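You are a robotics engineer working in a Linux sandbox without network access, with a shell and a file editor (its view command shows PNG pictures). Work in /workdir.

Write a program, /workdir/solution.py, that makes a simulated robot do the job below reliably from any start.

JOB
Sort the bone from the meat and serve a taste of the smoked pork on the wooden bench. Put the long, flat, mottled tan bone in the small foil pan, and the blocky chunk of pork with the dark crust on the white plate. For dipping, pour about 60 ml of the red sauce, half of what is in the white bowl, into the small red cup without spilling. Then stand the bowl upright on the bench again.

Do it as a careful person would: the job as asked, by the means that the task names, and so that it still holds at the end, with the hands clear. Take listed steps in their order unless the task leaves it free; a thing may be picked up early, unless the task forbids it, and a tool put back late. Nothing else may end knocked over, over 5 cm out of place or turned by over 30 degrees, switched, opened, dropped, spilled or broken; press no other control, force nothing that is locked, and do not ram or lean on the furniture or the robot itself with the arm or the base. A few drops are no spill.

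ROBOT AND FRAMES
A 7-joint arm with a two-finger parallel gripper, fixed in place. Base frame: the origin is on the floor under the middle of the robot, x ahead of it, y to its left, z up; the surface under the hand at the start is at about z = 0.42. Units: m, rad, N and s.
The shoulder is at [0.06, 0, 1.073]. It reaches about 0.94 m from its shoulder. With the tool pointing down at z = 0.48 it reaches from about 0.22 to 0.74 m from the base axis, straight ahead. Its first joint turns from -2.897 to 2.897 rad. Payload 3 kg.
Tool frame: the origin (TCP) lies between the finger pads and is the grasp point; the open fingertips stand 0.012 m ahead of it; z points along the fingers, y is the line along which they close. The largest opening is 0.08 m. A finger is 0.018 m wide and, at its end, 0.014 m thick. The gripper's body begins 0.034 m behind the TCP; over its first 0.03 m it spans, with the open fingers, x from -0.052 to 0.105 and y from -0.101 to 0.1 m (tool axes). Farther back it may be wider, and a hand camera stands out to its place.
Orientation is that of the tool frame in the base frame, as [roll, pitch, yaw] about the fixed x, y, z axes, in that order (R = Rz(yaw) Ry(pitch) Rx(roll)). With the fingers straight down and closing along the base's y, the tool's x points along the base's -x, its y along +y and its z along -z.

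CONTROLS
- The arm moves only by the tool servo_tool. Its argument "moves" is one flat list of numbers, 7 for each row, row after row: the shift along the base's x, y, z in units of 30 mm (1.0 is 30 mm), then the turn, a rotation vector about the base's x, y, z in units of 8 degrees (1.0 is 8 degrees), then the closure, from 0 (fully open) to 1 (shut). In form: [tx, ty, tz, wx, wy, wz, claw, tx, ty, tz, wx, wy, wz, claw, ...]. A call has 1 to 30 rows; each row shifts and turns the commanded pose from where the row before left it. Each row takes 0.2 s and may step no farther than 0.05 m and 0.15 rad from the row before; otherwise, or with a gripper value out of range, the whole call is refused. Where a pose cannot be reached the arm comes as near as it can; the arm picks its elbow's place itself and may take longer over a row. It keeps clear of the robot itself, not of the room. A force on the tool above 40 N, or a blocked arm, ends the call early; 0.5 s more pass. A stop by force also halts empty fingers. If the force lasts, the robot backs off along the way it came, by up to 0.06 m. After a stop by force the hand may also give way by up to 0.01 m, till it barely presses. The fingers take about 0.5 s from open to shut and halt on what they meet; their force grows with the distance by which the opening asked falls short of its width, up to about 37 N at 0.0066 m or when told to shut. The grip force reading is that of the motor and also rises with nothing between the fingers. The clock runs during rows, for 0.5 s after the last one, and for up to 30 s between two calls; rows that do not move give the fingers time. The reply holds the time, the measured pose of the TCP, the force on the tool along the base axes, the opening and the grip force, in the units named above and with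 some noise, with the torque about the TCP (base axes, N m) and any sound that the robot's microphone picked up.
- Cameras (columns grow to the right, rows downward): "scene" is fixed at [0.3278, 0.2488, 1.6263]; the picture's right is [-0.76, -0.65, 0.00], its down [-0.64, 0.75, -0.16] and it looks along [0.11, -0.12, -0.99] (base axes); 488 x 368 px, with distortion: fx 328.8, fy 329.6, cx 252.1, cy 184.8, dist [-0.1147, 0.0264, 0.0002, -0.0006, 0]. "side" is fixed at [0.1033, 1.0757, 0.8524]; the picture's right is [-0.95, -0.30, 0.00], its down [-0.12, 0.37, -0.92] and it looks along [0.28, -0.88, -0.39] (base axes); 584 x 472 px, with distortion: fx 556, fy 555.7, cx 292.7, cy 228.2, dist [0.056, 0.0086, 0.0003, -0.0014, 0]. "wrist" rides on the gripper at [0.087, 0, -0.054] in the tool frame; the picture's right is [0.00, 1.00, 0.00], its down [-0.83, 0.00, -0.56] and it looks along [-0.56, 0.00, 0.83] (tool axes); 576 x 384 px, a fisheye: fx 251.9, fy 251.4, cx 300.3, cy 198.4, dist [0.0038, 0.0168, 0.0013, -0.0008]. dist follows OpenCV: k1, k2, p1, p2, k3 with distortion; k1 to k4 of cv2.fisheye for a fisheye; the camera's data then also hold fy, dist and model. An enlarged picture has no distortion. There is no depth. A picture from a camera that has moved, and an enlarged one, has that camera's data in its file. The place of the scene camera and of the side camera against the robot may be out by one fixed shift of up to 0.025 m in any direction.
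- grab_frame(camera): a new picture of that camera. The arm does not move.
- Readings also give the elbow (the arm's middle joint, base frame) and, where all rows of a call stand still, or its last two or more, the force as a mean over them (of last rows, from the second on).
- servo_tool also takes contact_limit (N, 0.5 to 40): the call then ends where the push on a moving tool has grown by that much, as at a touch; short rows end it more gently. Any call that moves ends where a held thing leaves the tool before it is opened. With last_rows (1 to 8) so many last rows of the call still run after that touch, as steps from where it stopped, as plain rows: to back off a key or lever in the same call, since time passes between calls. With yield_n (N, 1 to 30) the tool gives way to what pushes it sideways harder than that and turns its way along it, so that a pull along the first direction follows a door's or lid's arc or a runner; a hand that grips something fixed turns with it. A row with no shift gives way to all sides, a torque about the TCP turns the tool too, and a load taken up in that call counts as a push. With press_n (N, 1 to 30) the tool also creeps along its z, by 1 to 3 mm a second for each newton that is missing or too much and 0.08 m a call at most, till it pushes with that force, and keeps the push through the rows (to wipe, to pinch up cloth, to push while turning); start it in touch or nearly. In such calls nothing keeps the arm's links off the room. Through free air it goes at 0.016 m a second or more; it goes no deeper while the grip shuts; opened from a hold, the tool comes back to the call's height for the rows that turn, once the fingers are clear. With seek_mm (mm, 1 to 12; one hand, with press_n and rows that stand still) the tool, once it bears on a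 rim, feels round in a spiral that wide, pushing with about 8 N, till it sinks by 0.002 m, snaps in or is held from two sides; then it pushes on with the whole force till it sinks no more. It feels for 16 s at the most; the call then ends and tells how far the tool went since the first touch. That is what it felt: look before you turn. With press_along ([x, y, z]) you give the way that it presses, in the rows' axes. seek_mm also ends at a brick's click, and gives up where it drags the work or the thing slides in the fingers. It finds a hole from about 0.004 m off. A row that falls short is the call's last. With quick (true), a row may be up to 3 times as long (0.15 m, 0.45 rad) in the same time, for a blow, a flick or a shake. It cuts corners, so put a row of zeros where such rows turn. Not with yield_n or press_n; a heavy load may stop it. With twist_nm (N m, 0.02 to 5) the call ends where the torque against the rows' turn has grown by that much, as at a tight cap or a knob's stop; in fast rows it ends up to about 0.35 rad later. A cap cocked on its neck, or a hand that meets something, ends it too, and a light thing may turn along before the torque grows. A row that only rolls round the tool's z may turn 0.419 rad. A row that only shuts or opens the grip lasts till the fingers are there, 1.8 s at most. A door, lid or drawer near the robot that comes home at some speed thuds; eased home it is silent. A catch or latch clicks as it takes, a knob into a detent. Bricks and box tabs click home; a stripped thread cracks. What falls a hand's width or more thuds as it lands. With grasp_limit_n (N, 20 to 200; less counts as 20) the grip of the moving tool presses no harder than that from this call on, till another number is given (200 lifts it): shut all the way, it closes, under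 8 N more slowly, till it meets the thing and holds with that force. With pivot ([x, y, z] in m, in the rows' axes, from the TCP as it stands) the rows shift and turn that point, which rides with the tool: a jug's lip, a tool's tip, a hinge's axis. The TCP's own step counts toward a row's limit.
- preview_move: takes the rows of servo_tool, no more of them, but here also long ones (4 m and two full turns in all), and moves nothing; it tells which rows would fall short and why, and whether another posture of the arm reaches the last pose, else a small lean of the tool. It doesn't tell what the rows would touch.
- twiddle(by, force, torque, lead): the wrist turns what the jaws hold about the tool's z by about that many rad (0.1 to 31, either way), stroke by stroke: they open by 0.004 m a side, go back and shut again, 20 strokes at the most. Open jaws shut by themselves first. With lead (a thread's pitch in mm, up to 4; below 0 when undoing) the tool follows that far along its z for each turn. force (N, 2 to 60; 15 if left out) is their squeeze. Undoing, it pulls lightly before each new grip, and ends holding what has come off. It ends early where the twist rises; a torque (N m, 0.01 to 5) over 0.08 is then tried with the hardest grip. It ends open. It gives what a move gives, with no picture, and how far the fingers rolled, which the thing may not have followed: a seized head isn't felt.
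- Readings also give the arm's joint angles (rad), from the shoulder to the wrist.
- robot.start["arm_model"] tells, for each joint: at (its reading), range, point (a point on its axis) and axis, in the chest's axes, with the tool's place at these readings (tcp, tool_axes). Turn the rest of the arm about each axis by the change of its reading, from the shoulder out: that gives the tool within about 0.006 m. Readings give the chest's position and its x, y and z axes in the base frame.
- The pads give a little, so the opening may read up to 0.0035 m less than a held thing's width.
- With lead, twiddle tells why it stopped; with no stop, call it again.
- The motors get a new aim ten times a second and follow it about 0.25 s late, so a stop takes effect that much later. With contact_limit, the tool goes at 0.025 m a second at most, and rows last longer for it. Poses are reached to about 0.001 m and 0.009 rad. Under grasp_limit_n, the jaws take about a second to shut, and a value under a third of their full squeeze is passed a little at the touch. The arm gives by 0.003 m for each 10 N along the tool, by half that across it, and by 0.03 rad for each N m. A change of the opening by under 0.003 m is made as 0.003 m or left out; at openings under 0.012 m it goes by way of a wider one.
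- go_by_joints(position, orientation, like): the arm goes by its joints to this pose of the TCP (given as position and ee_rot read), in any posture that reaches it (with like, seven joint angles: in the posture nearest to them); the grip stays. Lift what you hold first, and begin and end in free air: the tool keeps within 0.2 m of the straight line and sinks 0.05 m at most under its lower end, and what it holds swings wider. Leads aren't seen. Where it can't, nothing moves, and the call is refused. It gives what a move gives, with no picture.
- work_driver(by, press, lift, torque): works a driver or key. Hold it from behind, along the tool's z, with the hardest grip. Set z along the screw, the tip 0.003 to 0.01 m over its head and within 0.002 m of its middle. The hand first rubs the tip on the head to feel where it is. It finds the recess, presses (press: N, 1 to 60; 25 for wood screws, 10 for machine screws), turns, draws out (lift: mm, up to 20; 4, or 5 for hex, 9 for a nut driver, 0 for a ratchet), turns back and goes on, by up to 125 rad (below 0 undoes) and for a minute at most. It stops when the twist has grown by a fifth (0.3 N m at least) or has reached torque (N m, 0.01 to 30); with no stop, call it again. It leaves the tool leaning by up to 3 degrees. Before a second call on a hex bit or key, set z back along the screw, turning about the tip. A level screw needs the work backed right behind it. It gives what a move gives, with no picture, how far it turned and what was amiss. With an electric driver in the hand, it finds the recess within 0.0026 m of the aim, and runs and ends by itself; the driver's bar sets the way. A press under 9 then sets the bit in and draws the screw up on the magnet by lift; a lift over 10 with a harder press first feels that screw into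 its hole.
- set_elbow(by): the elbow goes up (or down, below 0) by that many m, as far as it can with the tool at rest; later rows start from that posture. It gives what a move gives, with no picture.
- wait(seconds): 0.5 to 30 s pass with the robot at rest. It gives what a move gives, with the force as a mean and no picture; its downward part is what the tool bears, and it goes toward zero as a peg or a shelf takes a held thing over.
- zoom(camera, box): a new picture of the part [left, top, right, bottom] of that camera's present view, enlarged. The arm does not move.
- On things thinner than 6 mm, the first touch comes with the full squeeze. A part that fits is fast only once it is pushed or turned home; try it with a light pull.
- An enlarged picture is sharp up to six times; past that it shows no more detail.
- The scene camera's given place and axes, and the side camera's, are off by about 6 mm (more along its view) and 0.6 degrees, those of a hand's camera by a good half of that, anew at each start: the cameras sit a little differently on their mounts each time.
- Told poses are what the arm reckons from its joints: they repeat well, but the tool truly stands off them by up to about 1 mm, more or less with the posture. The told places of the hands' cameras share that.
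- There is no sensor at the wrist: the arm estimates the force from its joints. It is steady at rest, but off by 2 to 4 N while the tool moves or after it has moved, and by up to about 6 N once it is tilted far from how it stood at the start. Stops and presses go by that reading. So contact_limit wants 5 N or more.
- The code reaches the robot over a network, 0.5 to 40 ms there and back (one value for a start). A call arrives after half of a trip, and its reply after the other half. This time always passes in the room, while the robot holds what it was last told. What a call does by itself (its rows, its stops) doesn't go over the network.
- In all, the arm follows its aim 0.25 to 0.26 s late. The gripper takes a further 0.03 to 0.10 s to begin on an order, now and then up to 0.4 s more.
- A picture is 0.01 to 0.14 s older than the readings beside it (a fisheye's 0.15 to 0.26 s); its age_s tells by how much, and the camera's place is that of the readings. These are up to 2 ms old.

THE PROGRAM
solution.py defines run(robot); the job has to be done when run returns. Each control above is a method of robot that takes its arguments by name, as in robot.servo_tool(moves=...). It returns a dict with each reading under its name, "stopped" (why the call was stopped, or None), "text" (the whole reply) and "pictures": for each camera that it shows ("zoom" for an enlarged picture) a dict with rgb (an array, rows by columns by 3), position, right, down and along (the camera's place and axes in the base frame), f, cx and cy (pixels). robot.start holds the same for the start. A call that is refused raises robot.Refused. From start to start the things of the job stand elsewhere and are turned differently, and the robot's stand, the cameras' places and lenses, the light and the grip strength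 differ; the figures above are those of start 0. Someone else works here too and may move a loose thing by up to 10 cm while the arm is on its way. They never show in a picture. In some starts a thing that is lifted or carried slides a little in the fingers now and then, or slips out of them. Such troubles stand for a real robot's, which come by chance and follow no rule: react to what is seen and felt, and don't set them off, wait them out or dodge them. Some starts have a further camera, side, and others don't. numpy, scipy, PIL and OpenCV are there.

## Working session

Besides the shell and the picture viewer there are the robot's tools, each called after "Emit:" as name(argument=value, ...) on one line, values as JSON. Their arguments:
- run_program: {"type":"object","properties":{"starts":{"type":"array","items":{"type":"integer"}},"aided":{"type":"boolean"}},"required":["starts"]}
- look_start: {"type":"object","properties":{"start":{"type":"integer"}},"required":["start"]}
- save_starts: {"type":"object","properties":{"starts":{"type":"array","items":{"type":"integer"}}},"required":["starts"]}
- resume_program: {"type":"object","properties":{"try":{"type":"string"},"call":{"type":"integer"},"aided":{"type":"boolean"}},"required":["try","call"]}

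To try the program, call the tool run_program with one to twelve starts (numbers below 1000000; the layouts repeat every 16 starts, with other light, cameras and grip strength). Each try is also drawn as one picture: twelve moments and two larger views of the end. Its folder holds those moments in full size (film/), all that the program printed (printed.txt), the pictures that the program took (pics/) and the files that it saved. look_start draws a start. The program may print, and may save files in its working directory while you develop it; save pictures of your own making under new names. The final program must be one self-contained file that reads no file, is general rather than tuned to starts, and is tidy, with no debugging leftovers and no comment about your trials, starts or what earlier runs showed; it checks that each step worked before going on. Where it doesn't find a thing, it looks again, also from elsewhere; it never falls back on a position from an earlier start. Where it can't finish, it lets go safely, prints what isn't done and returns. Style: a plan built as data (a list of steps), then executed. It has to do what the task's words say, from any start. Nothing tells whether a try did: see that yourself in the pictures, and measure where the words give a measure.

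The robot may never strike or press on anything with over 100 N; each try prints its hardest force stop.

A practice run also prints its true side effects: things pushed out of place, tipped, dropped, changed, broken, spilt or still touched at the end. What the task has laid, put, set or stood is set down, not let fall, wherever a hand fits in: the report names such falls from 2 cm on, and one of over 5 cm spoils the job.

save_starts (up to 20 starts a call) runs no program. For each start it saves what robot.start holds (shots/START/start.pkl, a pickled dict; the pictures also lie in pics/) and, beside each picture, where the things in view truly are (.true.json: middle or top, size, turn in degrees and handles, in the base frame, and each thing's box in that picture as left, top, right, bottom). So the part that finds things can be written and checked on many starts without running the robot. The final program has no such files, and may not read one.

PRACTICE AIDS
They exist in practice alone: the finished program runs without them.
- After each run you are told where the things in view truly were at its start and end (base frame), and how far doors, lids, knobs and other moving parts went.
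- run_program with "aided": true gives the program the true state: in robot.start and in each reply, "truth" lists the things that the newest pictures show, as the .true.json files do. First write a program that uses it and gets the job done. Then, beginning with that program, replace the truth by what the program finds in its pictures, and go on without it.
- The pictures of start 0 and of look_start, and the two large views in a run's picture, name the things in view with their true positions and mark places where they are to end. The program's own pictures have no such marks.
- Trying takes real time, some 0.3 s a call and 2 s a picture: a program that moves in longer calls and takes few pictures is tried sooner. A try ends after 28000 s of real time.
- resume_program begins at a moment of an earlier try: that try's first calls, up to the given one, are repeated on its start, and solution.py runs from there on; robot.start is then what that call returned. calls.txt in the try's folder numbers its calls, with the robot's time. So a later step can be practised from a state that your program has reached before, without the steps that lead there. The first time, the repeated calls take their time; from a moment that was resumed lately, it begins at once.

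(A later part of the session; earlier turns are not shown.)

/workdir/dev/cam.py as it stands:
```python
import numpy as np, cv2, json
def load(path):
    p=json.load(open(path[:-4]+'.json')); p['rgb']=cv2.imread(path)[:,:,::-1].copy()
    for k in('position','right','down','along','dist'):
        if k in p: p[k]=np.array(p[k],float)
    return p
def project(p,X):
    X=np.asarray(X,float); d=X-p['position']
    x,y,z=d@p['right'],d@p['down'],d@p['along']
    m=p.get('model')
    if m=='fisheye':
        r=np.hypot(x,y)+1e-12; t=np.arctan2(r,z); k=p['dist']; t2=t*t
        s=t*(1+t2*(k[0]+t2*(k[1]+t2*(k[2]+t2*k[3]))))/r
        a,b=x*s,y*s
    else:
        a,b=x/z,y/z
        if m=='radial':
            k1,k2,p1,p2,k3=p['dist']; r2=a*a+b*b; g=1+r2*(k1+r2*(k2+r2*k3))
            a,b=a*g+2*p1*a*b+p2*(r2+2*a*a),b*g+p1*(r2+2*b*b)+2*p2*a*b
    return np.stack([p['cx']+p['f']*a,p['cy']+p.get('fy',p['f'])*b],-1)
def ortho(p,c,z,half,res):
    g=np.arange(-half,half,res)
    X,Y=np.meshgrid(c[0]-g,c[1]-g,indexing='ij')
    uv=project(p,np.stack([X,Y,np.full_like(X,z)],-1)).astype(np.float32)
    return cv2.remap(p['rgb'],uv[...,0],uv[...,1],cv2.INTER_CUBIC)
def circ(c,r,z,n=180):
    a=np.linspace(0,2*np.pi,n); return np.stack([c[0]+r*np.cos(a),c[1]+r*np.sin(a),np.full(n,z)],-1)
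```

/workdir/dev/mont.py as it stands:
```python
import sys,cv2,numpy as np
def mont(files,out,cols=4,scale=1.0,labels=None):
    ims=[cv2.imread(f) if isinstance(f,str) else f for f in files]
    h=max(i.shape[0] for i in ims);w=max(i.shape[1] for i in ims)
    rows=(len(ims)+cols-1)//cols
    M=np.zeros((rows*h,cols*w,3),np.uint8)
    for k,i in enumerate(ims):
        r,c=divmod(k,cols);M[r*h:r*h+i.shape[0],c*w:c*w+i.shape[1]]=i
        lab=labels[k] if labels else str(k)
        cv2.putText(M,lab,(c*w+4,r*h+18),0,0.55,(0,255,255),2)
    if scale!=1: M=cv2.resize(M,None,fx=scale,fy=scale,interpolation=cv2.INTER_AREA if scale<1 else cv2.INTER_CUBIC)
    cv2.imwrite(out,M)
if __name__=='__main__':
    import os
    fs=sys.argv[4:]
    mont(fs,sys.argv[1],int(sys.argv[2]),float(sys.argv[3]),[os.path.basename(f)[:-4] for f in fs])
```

View /workdir/view/a.png

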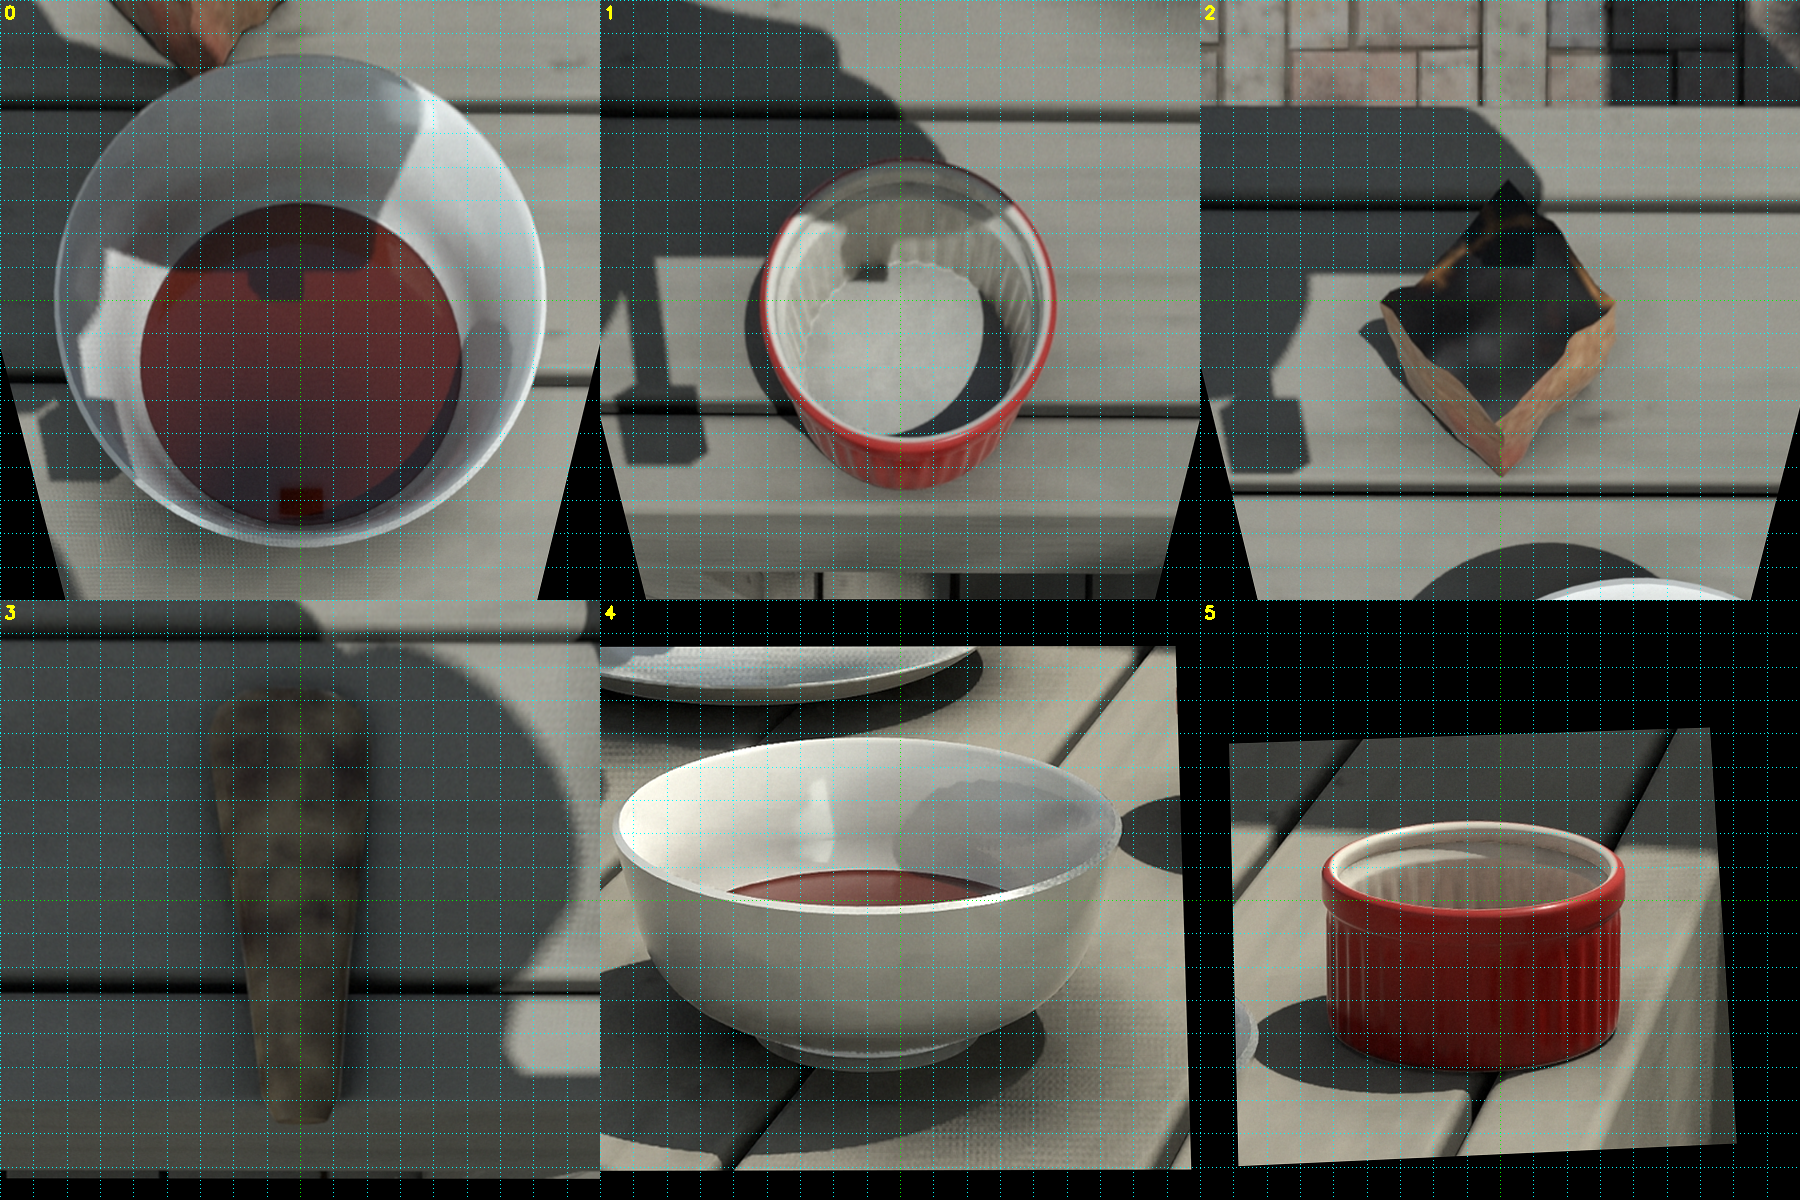

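```bash
cd /workdir; python3 - <<'E'
import sys;sys.path.insert(0,'dev')
from cam import *; from mont import mont
from scipy.optimize import least_squares
P='runs/002_start0/pics/'
p=load(P+'022_zoom.png'); S=3
im=cv2.resize(p['rgb'][:,:,::-1],None,fx=S,fy=S,interpolation=cv2.INTER_CUBIC)
# shift camera so that the rim matches (points picked: left,right,top,bottom extremes in zoom px)
c=(0.428,0.021)
tgt=np.array([(1019-993)/.85,(1441-993)/.85,(562-490)/.85,(701-490)/.85])
def f(x):
    q=dict(p); q['position']=p['position']+x
    uv=project(q,circ(c,0.075,0.4805,720)); return np.r_[uv[:,0].min(),uv[:,0].max(),uv[:,1].min(),uv[:,1].max()]-tgt
r=least_squares(f,np.zeros(3)); print(r.x,r.fun); p['position']=p['position']+r.x
prof=[(0.075,0.0605),(0.0725,0.052),(0.0700,0.042),(0.0668,0.032),(0.062,0.023),(0.055,0.016),(0.045,0.0105),(0.034,0.007),(0.034,0)]
for rr,z in prof:
    uv=(project(p,circ(c,rr,0.42+z,240))+.5)*S-.5
    for u,v in uv: cv2.circle(im,(int(round(u)),int(round(v))),1,(0,255,0),-1)
cv2.imwrite('view/a.png',im[150:1250])
E
```

```text
[-0.00277234 -0.02376567 -0.00140768] [-0.28742144  0.28757941  0.9402814  -0.8329151 ]
```

View /workdir/view/a.png

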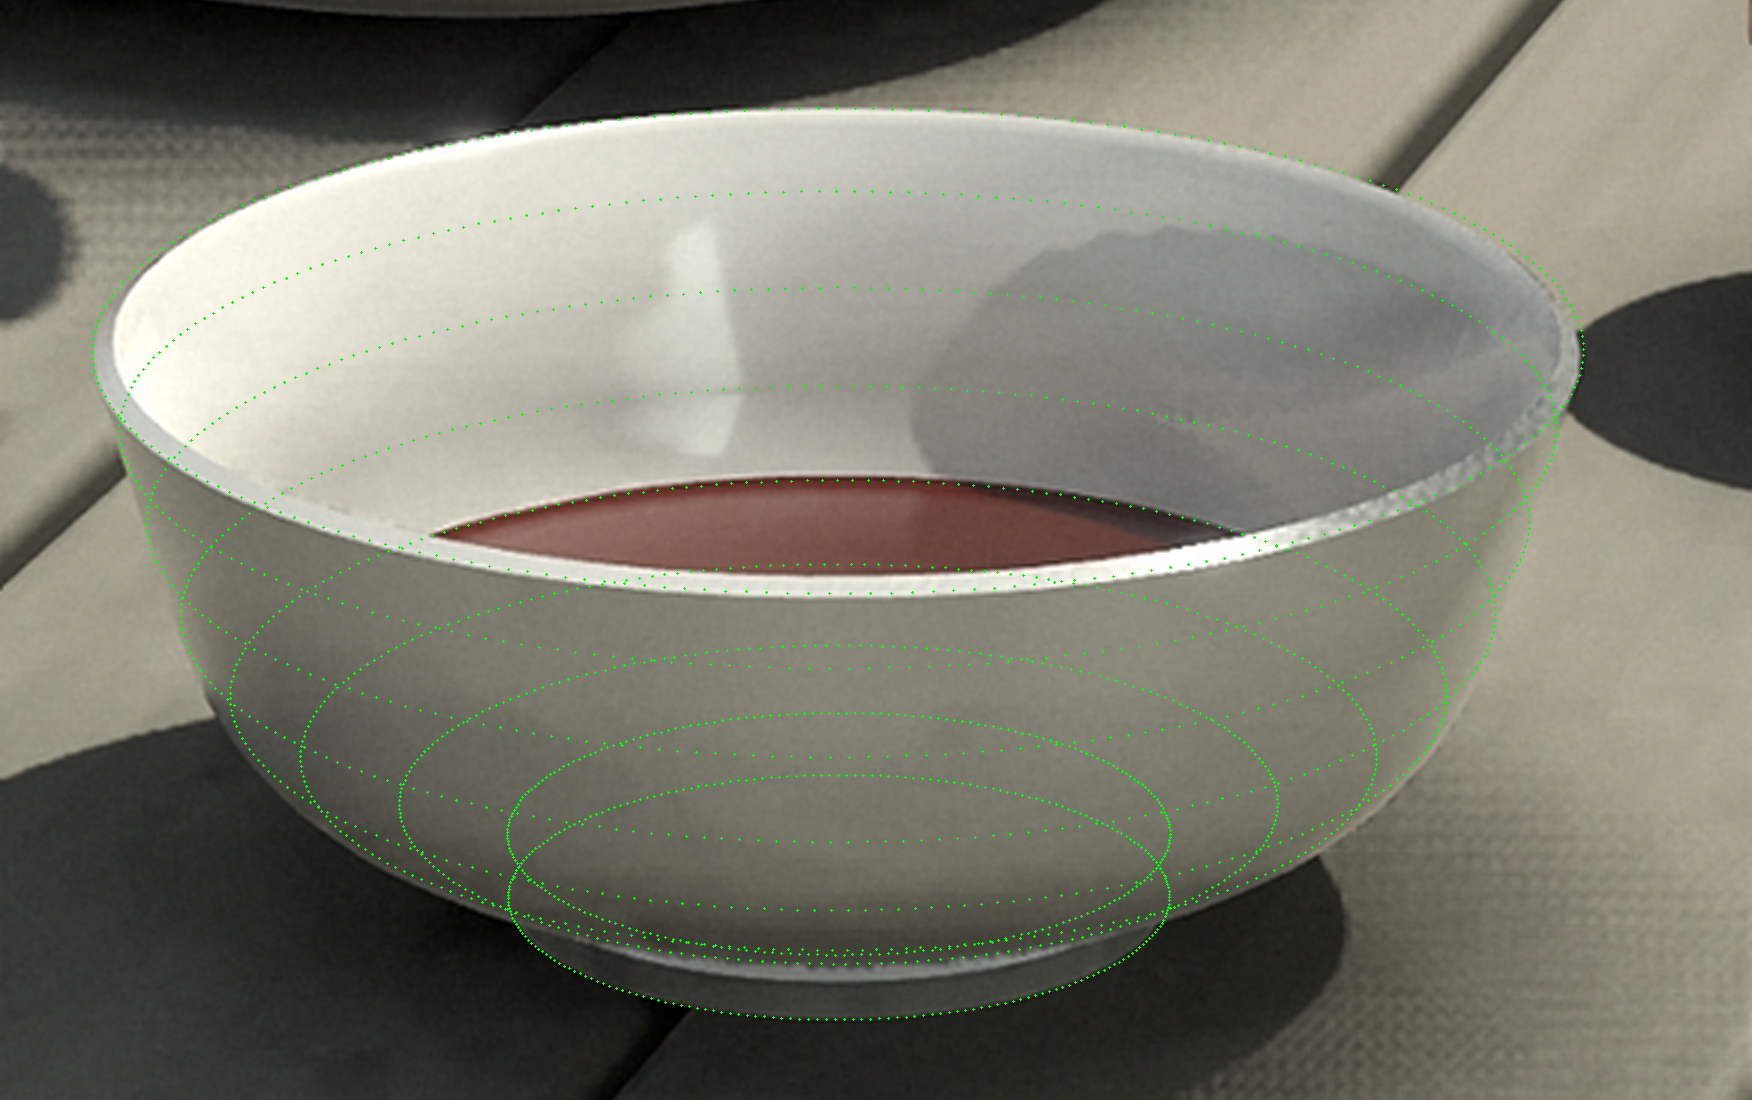

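```bash
cd /workdir; python3 - <<'E'
import numpy as np
Z=np.array([.0095,.0105,.0135,.018,.0245,.033,.042,.052,.061]); R=np.array([0,.030,.044,.053,.060,.0642,.067,.0695,.0722])
z=np.arange(.0096,.061,.0002); r=np.interp(z,Z,R)
for h in (.02,.022,.024,.026,.028,.03): print(h,np.interp(h,Z,R),(np.pi*r[z<h]**2).sum()*.0002*1e6)
for t in range(30,76,3):
    x0=np.clip((R[-1]-(.061-z)/np.tan(np.radians(t)))/r,-1,1)
    print(t,round((r*r*(np.arccos(x0)-x0*np.sqrt(1-x0*x0))).sum()*.0002*1e6,1))
E
cat > dev/base.py <<'E'
import numpy as np, pickle, time
from scipy.spatial.transform import Rotation as Rot
def pose(r): return np.array(r['position']), Rot.from_euler('xyz', r['ee_rot'])
def down(yaw): return Rot.from_euler('xyz',[np.pi,0,np.pi+yaw])
def project(p,X):
    X=np.asarray(X,float); d=X-p['position']
    x,y,z=d@p['right'],d@p['down'],d@p['along']
    m=p.get('model')
    if m=='fisheye':
        r=np.hypot(x,y)+1e-12; t=np.arctan2(r,z); k=p['dist']; t2=t*t
        s=t*(1+t2*(k[0]+t2*(k[1]+t2*(k[2]+t2*k[3]))))/r
        a,b=x*s,y*s
    else:
        a,b=x/z,y/z
        if m=='radial':
            k1,k2,p1,p2,k3=p['dist']; r2=a*a+b*b; g=1+r2*(k1+r2*(k2+r2*k3))
            a,b=a*g+2*p1*a*b+p2*(r2+2*a*a),b*g+p1*(r2+2*b*b)+2*p2*a*b
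    return np.stack([p['cx']+p['f']*a,p['cy']+p.get('fy',p['f'])*b],-1)
class A:
    def __init__(s,robot): s.r=robot; s.last=robot.start; s.claw=0
    def show(s,tag):
        l=s.last; print(tag,'t',l['t'],l['position'],l['ee_rot'],'F',l['force'],l['wrist_torque'],'gap',l['finger_gap'],l['finger_force'],'q',l['joint angles'],l['stopped'],[ (k,l[k]) for k in l if k not in ('t','position','ee_rot','force','wrist_torque','finger_gap','finger_force','joint angles','stopped','text','truth','pictures','elbow','chest position','chest axes',"joints allow a turn about the tool's z of")])
    def path(s,poses,**kw):
        while poses:
            p0,R0=pose(s.last); rows=[]
            for p,R in poses[:30]:
                rows+=list((p-p0)/.03)+list((R*R0.inv()).as_rotvec()/np.radians(8))+[s.claw]; p0,R0=p,R
            poses=poses[30:]
            s.last=s.r.servo_tool(moves=[float(x) for x in rows],**kw)
            if s.last['stopped']: break
        s.show('path')
    def go(s,p,R,step=0.04,turn=0.12,**kw):
        p0,R0=pose(s.last); d=np.array(p)-p0; w=(R*R0.inv()).as_rotvec()
        n=int(max(1,np.ceil(np.linalg.norm(d)/step),np.ceil(np.linalg.norm(w)/turn)))
        print('   aim',np.round(p,4))
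        s.path([(p0+d*k/n,Rot.from_rotvec(w*k/n)*R0) for k in range(1,n+1)],**kw)
    def grip(s,c,n=3,**kw):
        s.claw=c; s.last=s.r.servo_tool(moves=[0,0,0,0,0,0,c]*n,**kw); s.show('grip')
    def zoom(s,cam,X,rad):
        if cam=='wrist':
            pic=dict(s.r.start['pictures']['wrist']); p,R=pose(s.last)
            pic['position']=p+R.apply([.087,0,-.054]); pic['right']=R.apply([0,1,0]); pic['down']=R.apply([-.8278,0,-.5611]); pic['along']=R.apply([-.5611,0,.8278])
        else: pic=s.r.start['pictures'][cam]
        uv=project(pic,np.array(X)); h=pic['f']*rad/np.linalg.norm(np.array(X)-pic['position'])
        H,W=pic['rgb'].shape[:2]
        return s.r.zoom(camera=cam,box=[int(max(0,uv[0]-h)),int(max(0,uv[1]-h)),int(min(W,uv[0]+h)),int(min(H,uv[1]+h))])
E
cat dev/base.py > solution.py; cat >> solution.py <<'E'
def run(robot):
    a=A(robot)
    T={t['name']:t for t in robot.start['truth']}
    b=np.array(T['sauce bowl']['centre']); c=np.array(T['ramekin']['centre'])
    phi=0.0; u=np.array([np.cos(phi),np.sin(phi),0]); ax=np.cross([0,0,1],u); up=np.array([0,0,1.])
    fl=np.radians(14)
    R=Rot.from_rotvec(-fl*ax)*down(phi+np.pi/2)
    g=np.array([b[0],b[1],.481])-u*.0735+R.apply([0,0,.016])
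    a.claw=0.55
    a.go(g+[0,0,.12],R)
    for i in range(3): a.grip(0.55,1)
    robot.grab_frame(camera='wrist')
    a.go(g-R.apply([0,0,.05]),R)
    a.go(g,R,step=.01,contact_limit=8)
    robot.grab_frame(camera='wrist'); a.zoom('side',g,.1)
    a.grip(1.0,5)
    r=robot.grab_frame(camera='wrist'); print([t for t in r['truth'] if 'bowl' in t['name']])
    a.go(g+[0,0,.08],R,step=.008)
    r=robot.grab_frame(camera='wrist'); print([t for t in r['truth'] if 'bowl' in t['name']]); a.zoom('side',g+[0.07,0,.06],.14)
    lip0=np.array([b[0],b[1],.481])+u*.074
    off=R.inv().apply(g-lip0)
    def at(lip,t):
        Q=Rot.from_rotvec(np.radians(t)*ax)*R
        return lip+Q.apply(off),Q
    lip=np.array([c[0],c[1],.466])-u*.012
    a.go(*at(lip+up*.095,0),step=.015)
    robot.grab_frame(camera='wrist')
    h=lambda t: np.interp(t,[0,20,35,50],[.08,.056,.040,.028])
    a.path([at(lip+up*h(t),t) for t in np.arange(0,35,2.)])
    for t in range(36,56,2):
        a.path([at(lip+up*h(k),k) for k in (t-1,t)])
        a.last=robot.wait(seconds=2); a.show(f'tilt {t}')
        r=a.zoom('wrist',lip,.07); print([t for t in r['truth'] if 'bowl' in t['name'] or 'ram' in t['name']])
        a.zoom('side',lip,.09)
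    robot.grab_frame(camera='wrist')
    a.path([at(lip+up*h(t),t) for t in np.arange(52,-1,-2.)])
    a.go(g+[0,0,.08],R,step=.015)
    a.go(g+[0,0,.01],R,step=.01)
    a.go(g-[0,0,.01],R,step=.003,contact_limit=6)
    a.grip(.55)
    a.go(g-R.apply([0,0,.1]),R,step=.02)
    a.go([c[0]-.03,c[1],.6],down(0))
    a.zoom('wrist',c,.06)
E
```

```text
0.02 0.05515384615384615 64.76237245660502
0.022 0.0573076923076923 84.55555276259274
0.024 0.05946153846153846 105.89690992826958
0.026 0.06074117647058823 128.62680420065078
0.028 0.06172941176470588 152.1497479234136
0.03 0.06271764705882352 176.43866663579365
30 135.4
33 110.0
36 89.0
39 71.5
42 57.0
45 44.8
48 34.7
51 26.3
54 19.4
57 13.7
60 9.2
63 5.7
66 3.1
69 1.3
72 0.3
75 0.0
```

Emit:
run_program(starts=[0], aided=true)

```text
start 0: the program crashed; ended at 17 s after 17 calls; force stops 0; side effects: sauce bowl is still touched; picture: runs/003_start0/film.png
truly, at the start (base frame, m): shoulder bone middle [0.347, 0.209, 0.426], turned 2.0 degrees; small foil water pan middle [0.603, 0.352, 0.445], turned -119.0 degrees; piece of pork middle [0.59, 0.064, 0.447], turned -133.0 degrees; side plate middle [0.579, -0.309, 0.43], turned 96.0 degrees; sauce bowl middle [0.428, 0.021, 0.451], turned -75.0 degrees; ramekin middle [0.336, -0.188, 0.443], turned -35.0 degrees; right deck bench top [0.49, 0.15, 0.42], turned -90.0 degrees
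truly, at the end (base frame, m): shoulder bone middle [0.347, 0.209, 0.426], turned 2.0 degrees; small foil water pan middle [0.603, 0.352, 0.445], turned -119.0 degrees; piece of pork middle [0.59, 0.064, 0.447], turned -133.0 degrees; side plate middle [0.579, -0.309, 0.43], turned 96.0 degrees; sauce bowl middle [0.373, -0.037, 0.523], turned -73.0 degrees; ramekin middle [0.336, -0.188, 0.443], turned -35.0 degrees; right deck bench top [0.49, 0.15, 0.42], turned -90.0 degrees
])]
grip t 7.1 [0.3584, 0.0206, 0.5862] [-2.899, 0.0, -1.571] F [-0.5, -2.5, 0.0] [0.11, -0.04, 0.05] gap 0.0356 0.0 q [-0.995, 1.154, 0.527, 2.452, -2.628, 0.656, 0.318] None [('mean force', [-0.44, -2.4, 0.1])]
   aim [0.3463 0.021  0.514 ]
path t 8.1 [0.3466, 0.0209, 0.5131] [-2.897, 0.0, -1.569] F [-1.3, -1.2, -0.7] [-0.16, -0.19, -0.03] gap 0.0356 0.2 q [-0.972, 1.37, 0.445, 2.286, -2.754, 0.691, 0.333] None []
   aim [0.3584 0.021  0.4655]
path t 10.5 [0.3584, 0.0213, 0.4658] [-2.899, 0.0, -1.571] F [0.1, -2.2, 0.1] [0.18, 0.04, -0.06] gap 0.0356 0.0 q [-0.932, 1.499, 0.419, 2.121, -2.772, 0.66, 0.323] None []
grip t 12.3 [0.3596, 0.0203, 0.4672] [-2.88, 0.0, -1.574] F [-0.7, -2.3, 2.6] [-0.27, -0.78, -0.36] gap 0.0061 37.2 q [-0.946, 1.501, 0.422, 2.129, -2.798, 0.672, 0.337] None [('mean force', [-0.35, -2.25, 2.2])]
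[{'name': 'sauce bowl', 'centre': [0.427, 0.021, 0.451], 'size': [0.15, 0.146, 0.061], 'yaw': -74.0, 'tilt': 1, 'foot_top_z': [0.419, 0.482]}]
   aim [0.3584 0.021  0.5455]
path t 14.8 [0.3567, 0.0216, 0.5446] [-2.915, 0.0, -1.571] F [0.8, -0.5, -6.4] [-0.22, 0.46, -0.18] gap 0.0056 37.3 q [-0.963, 1.276, 0.48, 2.346, -2.663, 0.665, 0.311] None []
[{'name': 'sauce bowl', 'centre': [0.423, 0.023, 0.523], 'size': [0.15, 0.146, 0.061], 'yaw': -73.0, 'tilt': 5, 'foot_top_z': [0.485, 0.561]}]
   aim [ 0.1804 -0.188   0.5455]
path t 16.5 [0.3066, -0.0383, 0.5444] [-2.915, 0.0, -1.572] F [-1.0, 0.3, -4.2] [-0.1, 0.33, -0.12] gap 0.0056 37.3 q [-1.105, 1.22, 0.379, 2.403, -2.85, 0.606, 0.326] None [('out of reach, approached as far as the arm can', "row 6 (row 6: the arm would meet the robot's body; short by 0.008 m and 0.0 rad)")]
Traceback (most recent call last):
  File "solution.py", line 75, in run
    a.path([at(lip+up*h(t),t) for t in np.arange(0,35,2.)])
    ~~~~~~^^^^^^^^^^^^^^^^^^^^^^^^^^^^^^^^^^^^^^^^^^^^^^^^^
  File "solution.py", line 29, in path
    s.last=s.r.servo_tool(moves=[float(x) for x in rows],**kw)
           ~~~~~~~~~~~~~~^^^^^^^^^^^^^^^^^^^^^^^^^^^^^^^^^^^^^
Refused: row 1 steps farther than a row can; nothing moved
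```

```bash
cd /workdir; head -12 runs/003_start0/printed.txt | cut -c1-330;  P=runs/003_start0/pics; python3 dev/mont.py view/a.png 3 1 $(ls $P/*.png | grep -v 000_)
```

```text
   aim [0.3584 0.021  0.5855]
path t 5.0 [0.3583, 0.0209, 0.586] [-2.897, -0.002, -1.569] F [-0.4, -2.1, 0.0] [0.12, -0.02, 0.03] gap 0.0356 0.1 q [-0.993, 1.154, 0.527, 2.452, -2.632, 0.658, 0.319] None []
grip t 5.7 [0.3584, 0.0206, 0.5862] [-2.899, 0.0, -1.571] F [-0.5, -2.4, 0.0] [0.1, -0.02, 0.04] gap 0.0356 0.0 q [-0.995, 1.154, 0.527, 2.452, -2.628, 0.656, 0.318] None [('mean force', [-0.45, -2.37, 0.12])]
grip t 6.4 [0.3584, 0.0206, 0.5862] [-2.899, 0.0, -1.571] F [-0.5, -2.4, 0.1] [0.09, -0.04, 0.06] gap 0.0356 0.1 q [-0.995, 1.154, 0.527, 2.452, -2.628, 0.656, 0.318] None [('mean force', [-0.44, -2.39, 0.11])]
grip t 7.1 [0.3584, 0.0206, 0.5862] [-2.899, 0.0, -1.571] F [-0.5, -2.5, 0.0] [0.11, -0.04, 0.05] gap 0.0356 0.0 q [-0.995, 1.154, 0.527, 2.452, -2.628, 0.656, 0.318] None [('mean force', [-0.44, -2.4, 0.1])]
   aim [0.3463 0.021  0.514 ]
path t 8.1 [0.3466, 0.0209, 0.5131] [-2.897, 0.0, -1.569] F [-1.3, -1.2, -0.7] [-0.16, -0.19, -0.03] gap 0.0356 0.2 q [-0.972, 1.37, 0.445, 2.286, -2.754, 0.691, 0.333] None []
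   aim [0.3584 0.021  0.4655]
path t 10.5 [0.3584, 0.0213, 0.4658] [-2.899, 0.0, -1.571] F [0.1, -2.2, 0.1] [0.18, 0.04, -0.06] gap 0.0356 0.0 q [-0.932, 1.499, 0.419, 2.121, -2.772, 0.66, 0.323] None []
grip t 12.3 [0.3596, 0.0203, 0.4672] [-2.88, 0.0, -1.574] F [-0.7, -2.3, 2.6] [-0.27, -0.78, -0.36] gap 0.0061 37.2 q [-0.946, 1.501, 0.422, 2.129, -2.798, 0.672, 0.337] None [('mean force', [-0.35, -2.25, 2.2])]
[{'name': 'sauce bowl', 'centre': [0.427, 0.021, 0.451], 'size': [0.15, 0.146, 0.061], 'yaw': -74.0, 'tilt': 1, 'foot_top_z': [0.419, 0.482]}]
   aim [0.3584 0.021  0.5455]
```

View /workdir/view/a.png

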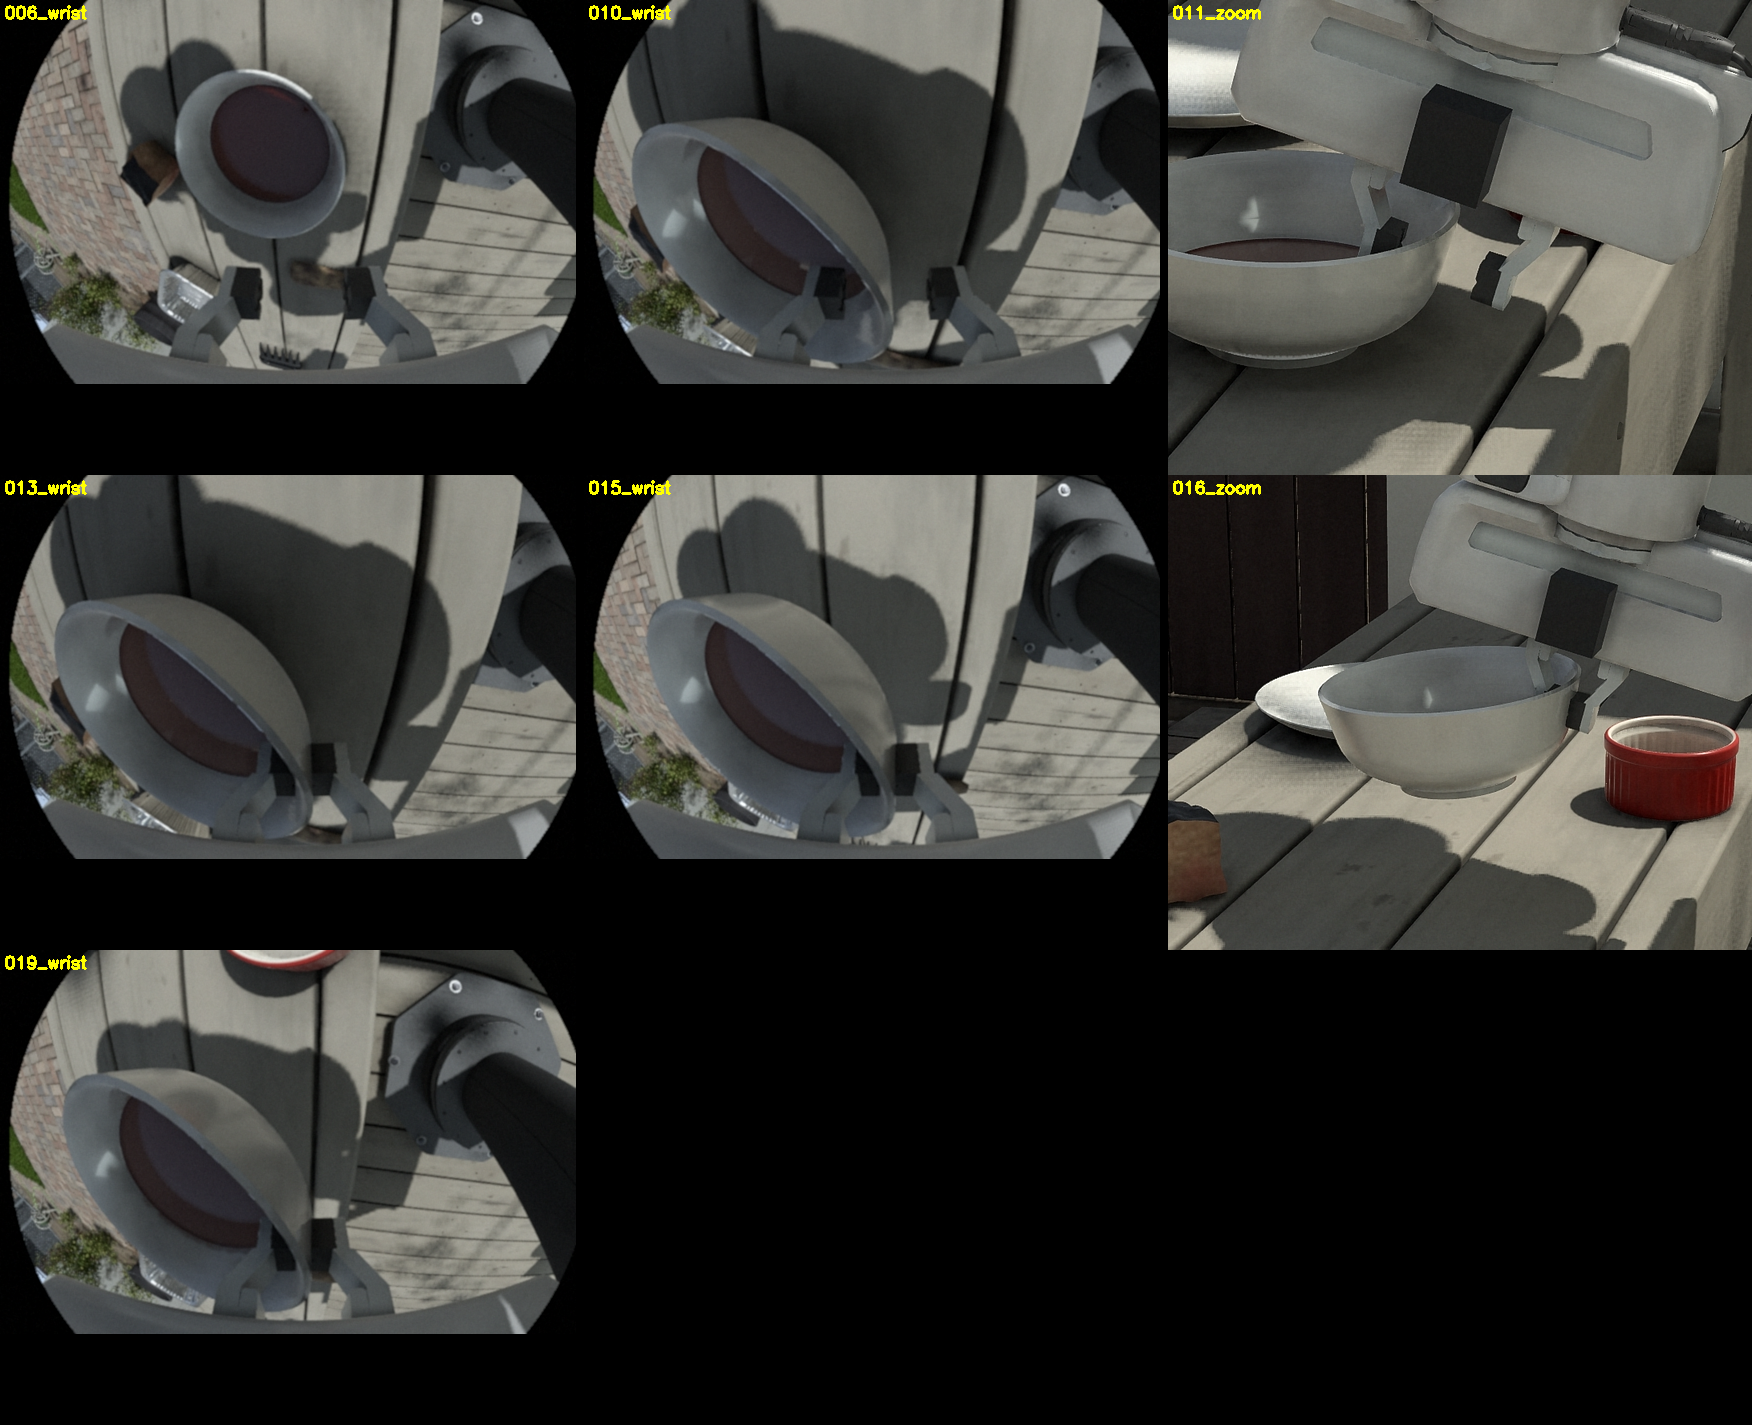

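```bash
cd /workdir; cat dev/base.py > solution.py; cat >> solution.py <<'E'
def run(robot):
    a=A(robot)
    T={t['name']:t for t in robot.start['truth']}
    b=np.array(T['sauce bowl']['centre']); c=np.array(T['ramekin']['centre'])
    a.go([b[0]-.03,b[1],.62],down(np.arctan2(b[1],b[0])*0))
    up=np.array([0,0,1.]); fl=np.radians(14)
    h=lambda t: np.interp(t,[0,20,35,50],[.08,.056,.040,.028])
    def setup(phi,side):
        u=np.array([np.cos(phi),np.sin(phi),0]); ax=np.cross([0,0,1],u)
        R=Rot.from_rotvec(-fl*ax)*down(phi+side*np.pi/2)
        g=np.array([b[0],b[1],.481])-u*.0735+R.apply([0,0,.016])
        lip0=np.array([b[0],b[1],.481])+u*.074
        off=R.inv().apply(g-lip0)
        def at(lip,t):
            Q=Rot.from_rotvec(np.radians(t)*ax)*R
            return lip+Q.apply(off),Q
        return u,R,g,at,np.array([c[0],c[1],.466])-u*.012
    for deg in range(-180,180,30):
      for side in (1,-1):
        u,R,g,at,lip=setup(np.radians(deg),side)
        poses=[(g+[0,0,.1],R),(g,R),(g+[0,0,.08],R)]+[at(lip+up*h(t),t) for t in range(0,61,10)]
        p0,R0=pose(a.last); rows=[]
        for p,Q in poses:
            rows+=list((p-p0)/.03)+list((Q*R0.inv()).as_rotvec()/np.radians(8))+[0]; p0,R0=p,Q
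        print(deg,side,robot.preview_move(moves=[float(x) for x in rows])['text'][:200])
    u,R,g,at,lip=setup(np.radians(-90),1)
    a.claw=0.55
    a.go(g-R.apply([0,0,.05]),R)
    a.go(g,R,step=.01,contact_limit=8)
    a.grip(1.0,5)
    r=robot.grab_frame(camera='wrist'); print([t for t in r['truth'] if 'bowl' in t['name']])
    a.go(g+[0,0,.09],R,step=.008)
    r=robot.grab_frame(camera='wrist'); print([t for t in r['truth'] if 'bowl' in t['name']])
    a.go(*at(lip+up*h(0),0),step=.015)
    robot.grab_frame(camera='wrist')
    a.path([at(lip+up*h(t),t) for t in np.arange(0,23,2.)])
    for t in range(24,42,2):
        a.path([at(lip+up*h(k),k) for k in (t-1,t)])
        a.last=robot.wait(seconds=2); a.show(f'tilt {t}')
        r=a.zoom('wrist',lip,.07); print([t for t in r['truth'] if 'bowl' in t['name']])
        a.zoom('side',lip,.09)
    robot.grab_frame(camera='wrist')
    a.path([at(lip+up*h(t),t) for t in np.arange(38,-1,-2.)])
    a.go(g+[0,0,.08],R,step=.015)
    a.go(g+[0,0,.015],R,step=.01)
    a.go(g-[0,0,.01],R,step=.003,contact_limit=6)
    a.grip(.55)
    a.go(g-R.apply([0,0,.1]),R,step=.02)
    a.go([c[0]-.03,c[1],.6],down(0))
    a.zoom('wrist',c,.06)
E
```

```text
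(no output)
```

Emit:
run_program(starts=[0], aided=true)

```text
start 0: the program ran to its end; ended at 63 s after 79 calls; force stops 0; side effects: none; picture: runs/004_start0/film.png
truly, at the start (base frame, m): shoulder bone middle [0.347, 0.209, 0.426], turned 2.0 degrees; small foil water pan middle [0.603, 0.352, 0.445], turned -119.0 degrees; piece of pork middle [0.59, 0.064, 0.447], turned -133.0 degrees; side plate middle [0.579, -0.309, 0.43], turned 96.0 degrees; sauce bowl middle [0.428, 0.021, 0.451], turned -75.0 degrees; ramekin middle [0.336, -0.188, 0.443], turned -35.0 degrees; right deck bench top [0.49, 0.15, 0.42], turned -90.0 degrees
truly, at the end (base frame, m): shoulder bone middle [0.347, 0.209, 0.426], turned 2.0 degrees; small foil water pan middle [0.603, 0.352, 0.445], turned -119.0 degrees; piece of pork middle [0.59, 0.064, 0.447], turned -133.0 degrees; side plate middle [0.579, -0.309, 0.43], turned 96.0 degrees; sauce bowl middle [0.426, 0.027, 0.451], turned -77.0 degrees; ramekin middle [0.336, -0.188, 0.443], turned -35.0 degrees; right deck bench top [0.49, 0.15, 0.42], turned -90.0 degrees
.209, 2.538, -0.588, -0.197, -0.216] None [('mean force', [-0.18, -1.14, -6.19])]
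[{'name': 'sauce bowl', 'centre': [0.335, -0.093, 0.525], 'size': [0.15, 0.146, 0.061], 'yaw': -73.0, 'tilt': 41, 'foot_top_z': [0.443, 0.607]}]
path t 44.8 [0.3357, -0.0565, 0.5815] [2.684, -0.003, -3.14] F [-1.6, -1.2, -6.0] [0.29, -0.29, -0.17] gap 0.0038 36.8 q [-1.0, 1.089, 0.246, 2.525, -0.62, -0.133, -0.243] None []
tilt 40 t 47.3 [0.3358, -0.0561, 0.5817] [2.684, -0.003, -3.14] F [-1.6, -0.7, -5.4] [0.2, -0.16, -0.2] gap 0.0038 36.7 q [-0.997, 1.089, 0.246, 2.525, -0.618, -0.134, -0.243] None [('mean force', [-1.54, -0.67, -5.58])]
[{'name': 'sauce bowl', 'centre': [0.334, -0.094, 0.525], 'size': [0.15, 0.146, 0.061], 'yaw': -72.0, 'tilt': 44, 'foot_top_z': [0.441, 0.609]}]
path t 51.9 [0.3364, -0.0326, 0.5307] [-2.899, -0.002, -3.14] F [-2.4, -0.6, -1.6] [0.11, -0.17, 0.01] gap 0.0038 37.2 q [0.281, 1.239, -0.093, 2.475, 0.297, -0.529, -0.007] None []
   aim [0.428  0.0906 0.5455]
path t 54.6 [0.4273, 0.0909, 0.5449] [-2.897, 0.002, -3.14] F [-1.9, -2.0, -3.5] [0.2, -0.1, 0.17] gap 0.0038 37.2 q [0.661, 1.124, -0.157, 2.271, 0.501, -0.131, 0.091] None []
   aim [0.428  0.0906 0.4805]
path t 56.5 [0.4274, 0.0907, 0.4802] [-2.899, 0.002, -3.14] F [0.0, -2.2, -3.9] [0.26, 0.12, -0.04] gap 0.0038 36.7 q [0.639, 1.321, -0.136, 2.093, 0.489, -0.152, 0.115] None []
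   aim [0.428  0.0906 0.4555]
path t 58.0 [0.4278, 0.0907, 0.4722] [-2.897, 0.002, -3.142] F [0.9, -1.8, -2.9] [0.3, 0.12, -0.02] gap 0.0038 37.5 q [0.641, 1.346, -0.136, 2.066, 0.489, -0.148, 0.12] stopped in row 5: the force on the tool changed by as much as was asked; the commanded pose now lies on the row's line, as far along as the tool got [('stopped in row 5', "the force on the tool changed by as much as was asked; the commanded pose now lies on the row's line, as far along as the tool got")]
grip t 59.3 [0.4281, 0.0906, 0.4722] [-2.897, 0.002, -3.14] F [-0.3, -2.9, 0.3] [0.05, 0.16, -0.04] gap 0.0358 0.1 q [0.639, 1.346, -0.136, 2.066, 0.487, -0.147, 0.12] None [('mean force', [0.15, -2.58, -0.25])]
   aim [0.428  0.1148 0.5625]
path t 60.8 [0.4282, 0.1138, 0.5626] [-2.896, 0.0, 3.135] F [-2.4, -1.5, -1.9] [-0.07, 0.03, -0.04] gap 0.0358 0.1 q [0.745, 1.07, -0.183, 2.29, 0.518, -0.07, 0.134] None []
   aim [ 0.306 -0.188  0.6  ]
path t 63.1 [0.3054, -0.1863, 0.6012] [-3.142, 0.0, -3.138] F [2.1, -2.6, -0.4] [0.09, 0.13, 0.04] gap 0.0358 0.1 q [-0.527, 0.955, -0.157, 2.613, -0.307, -0.438, -0.342] None []
```

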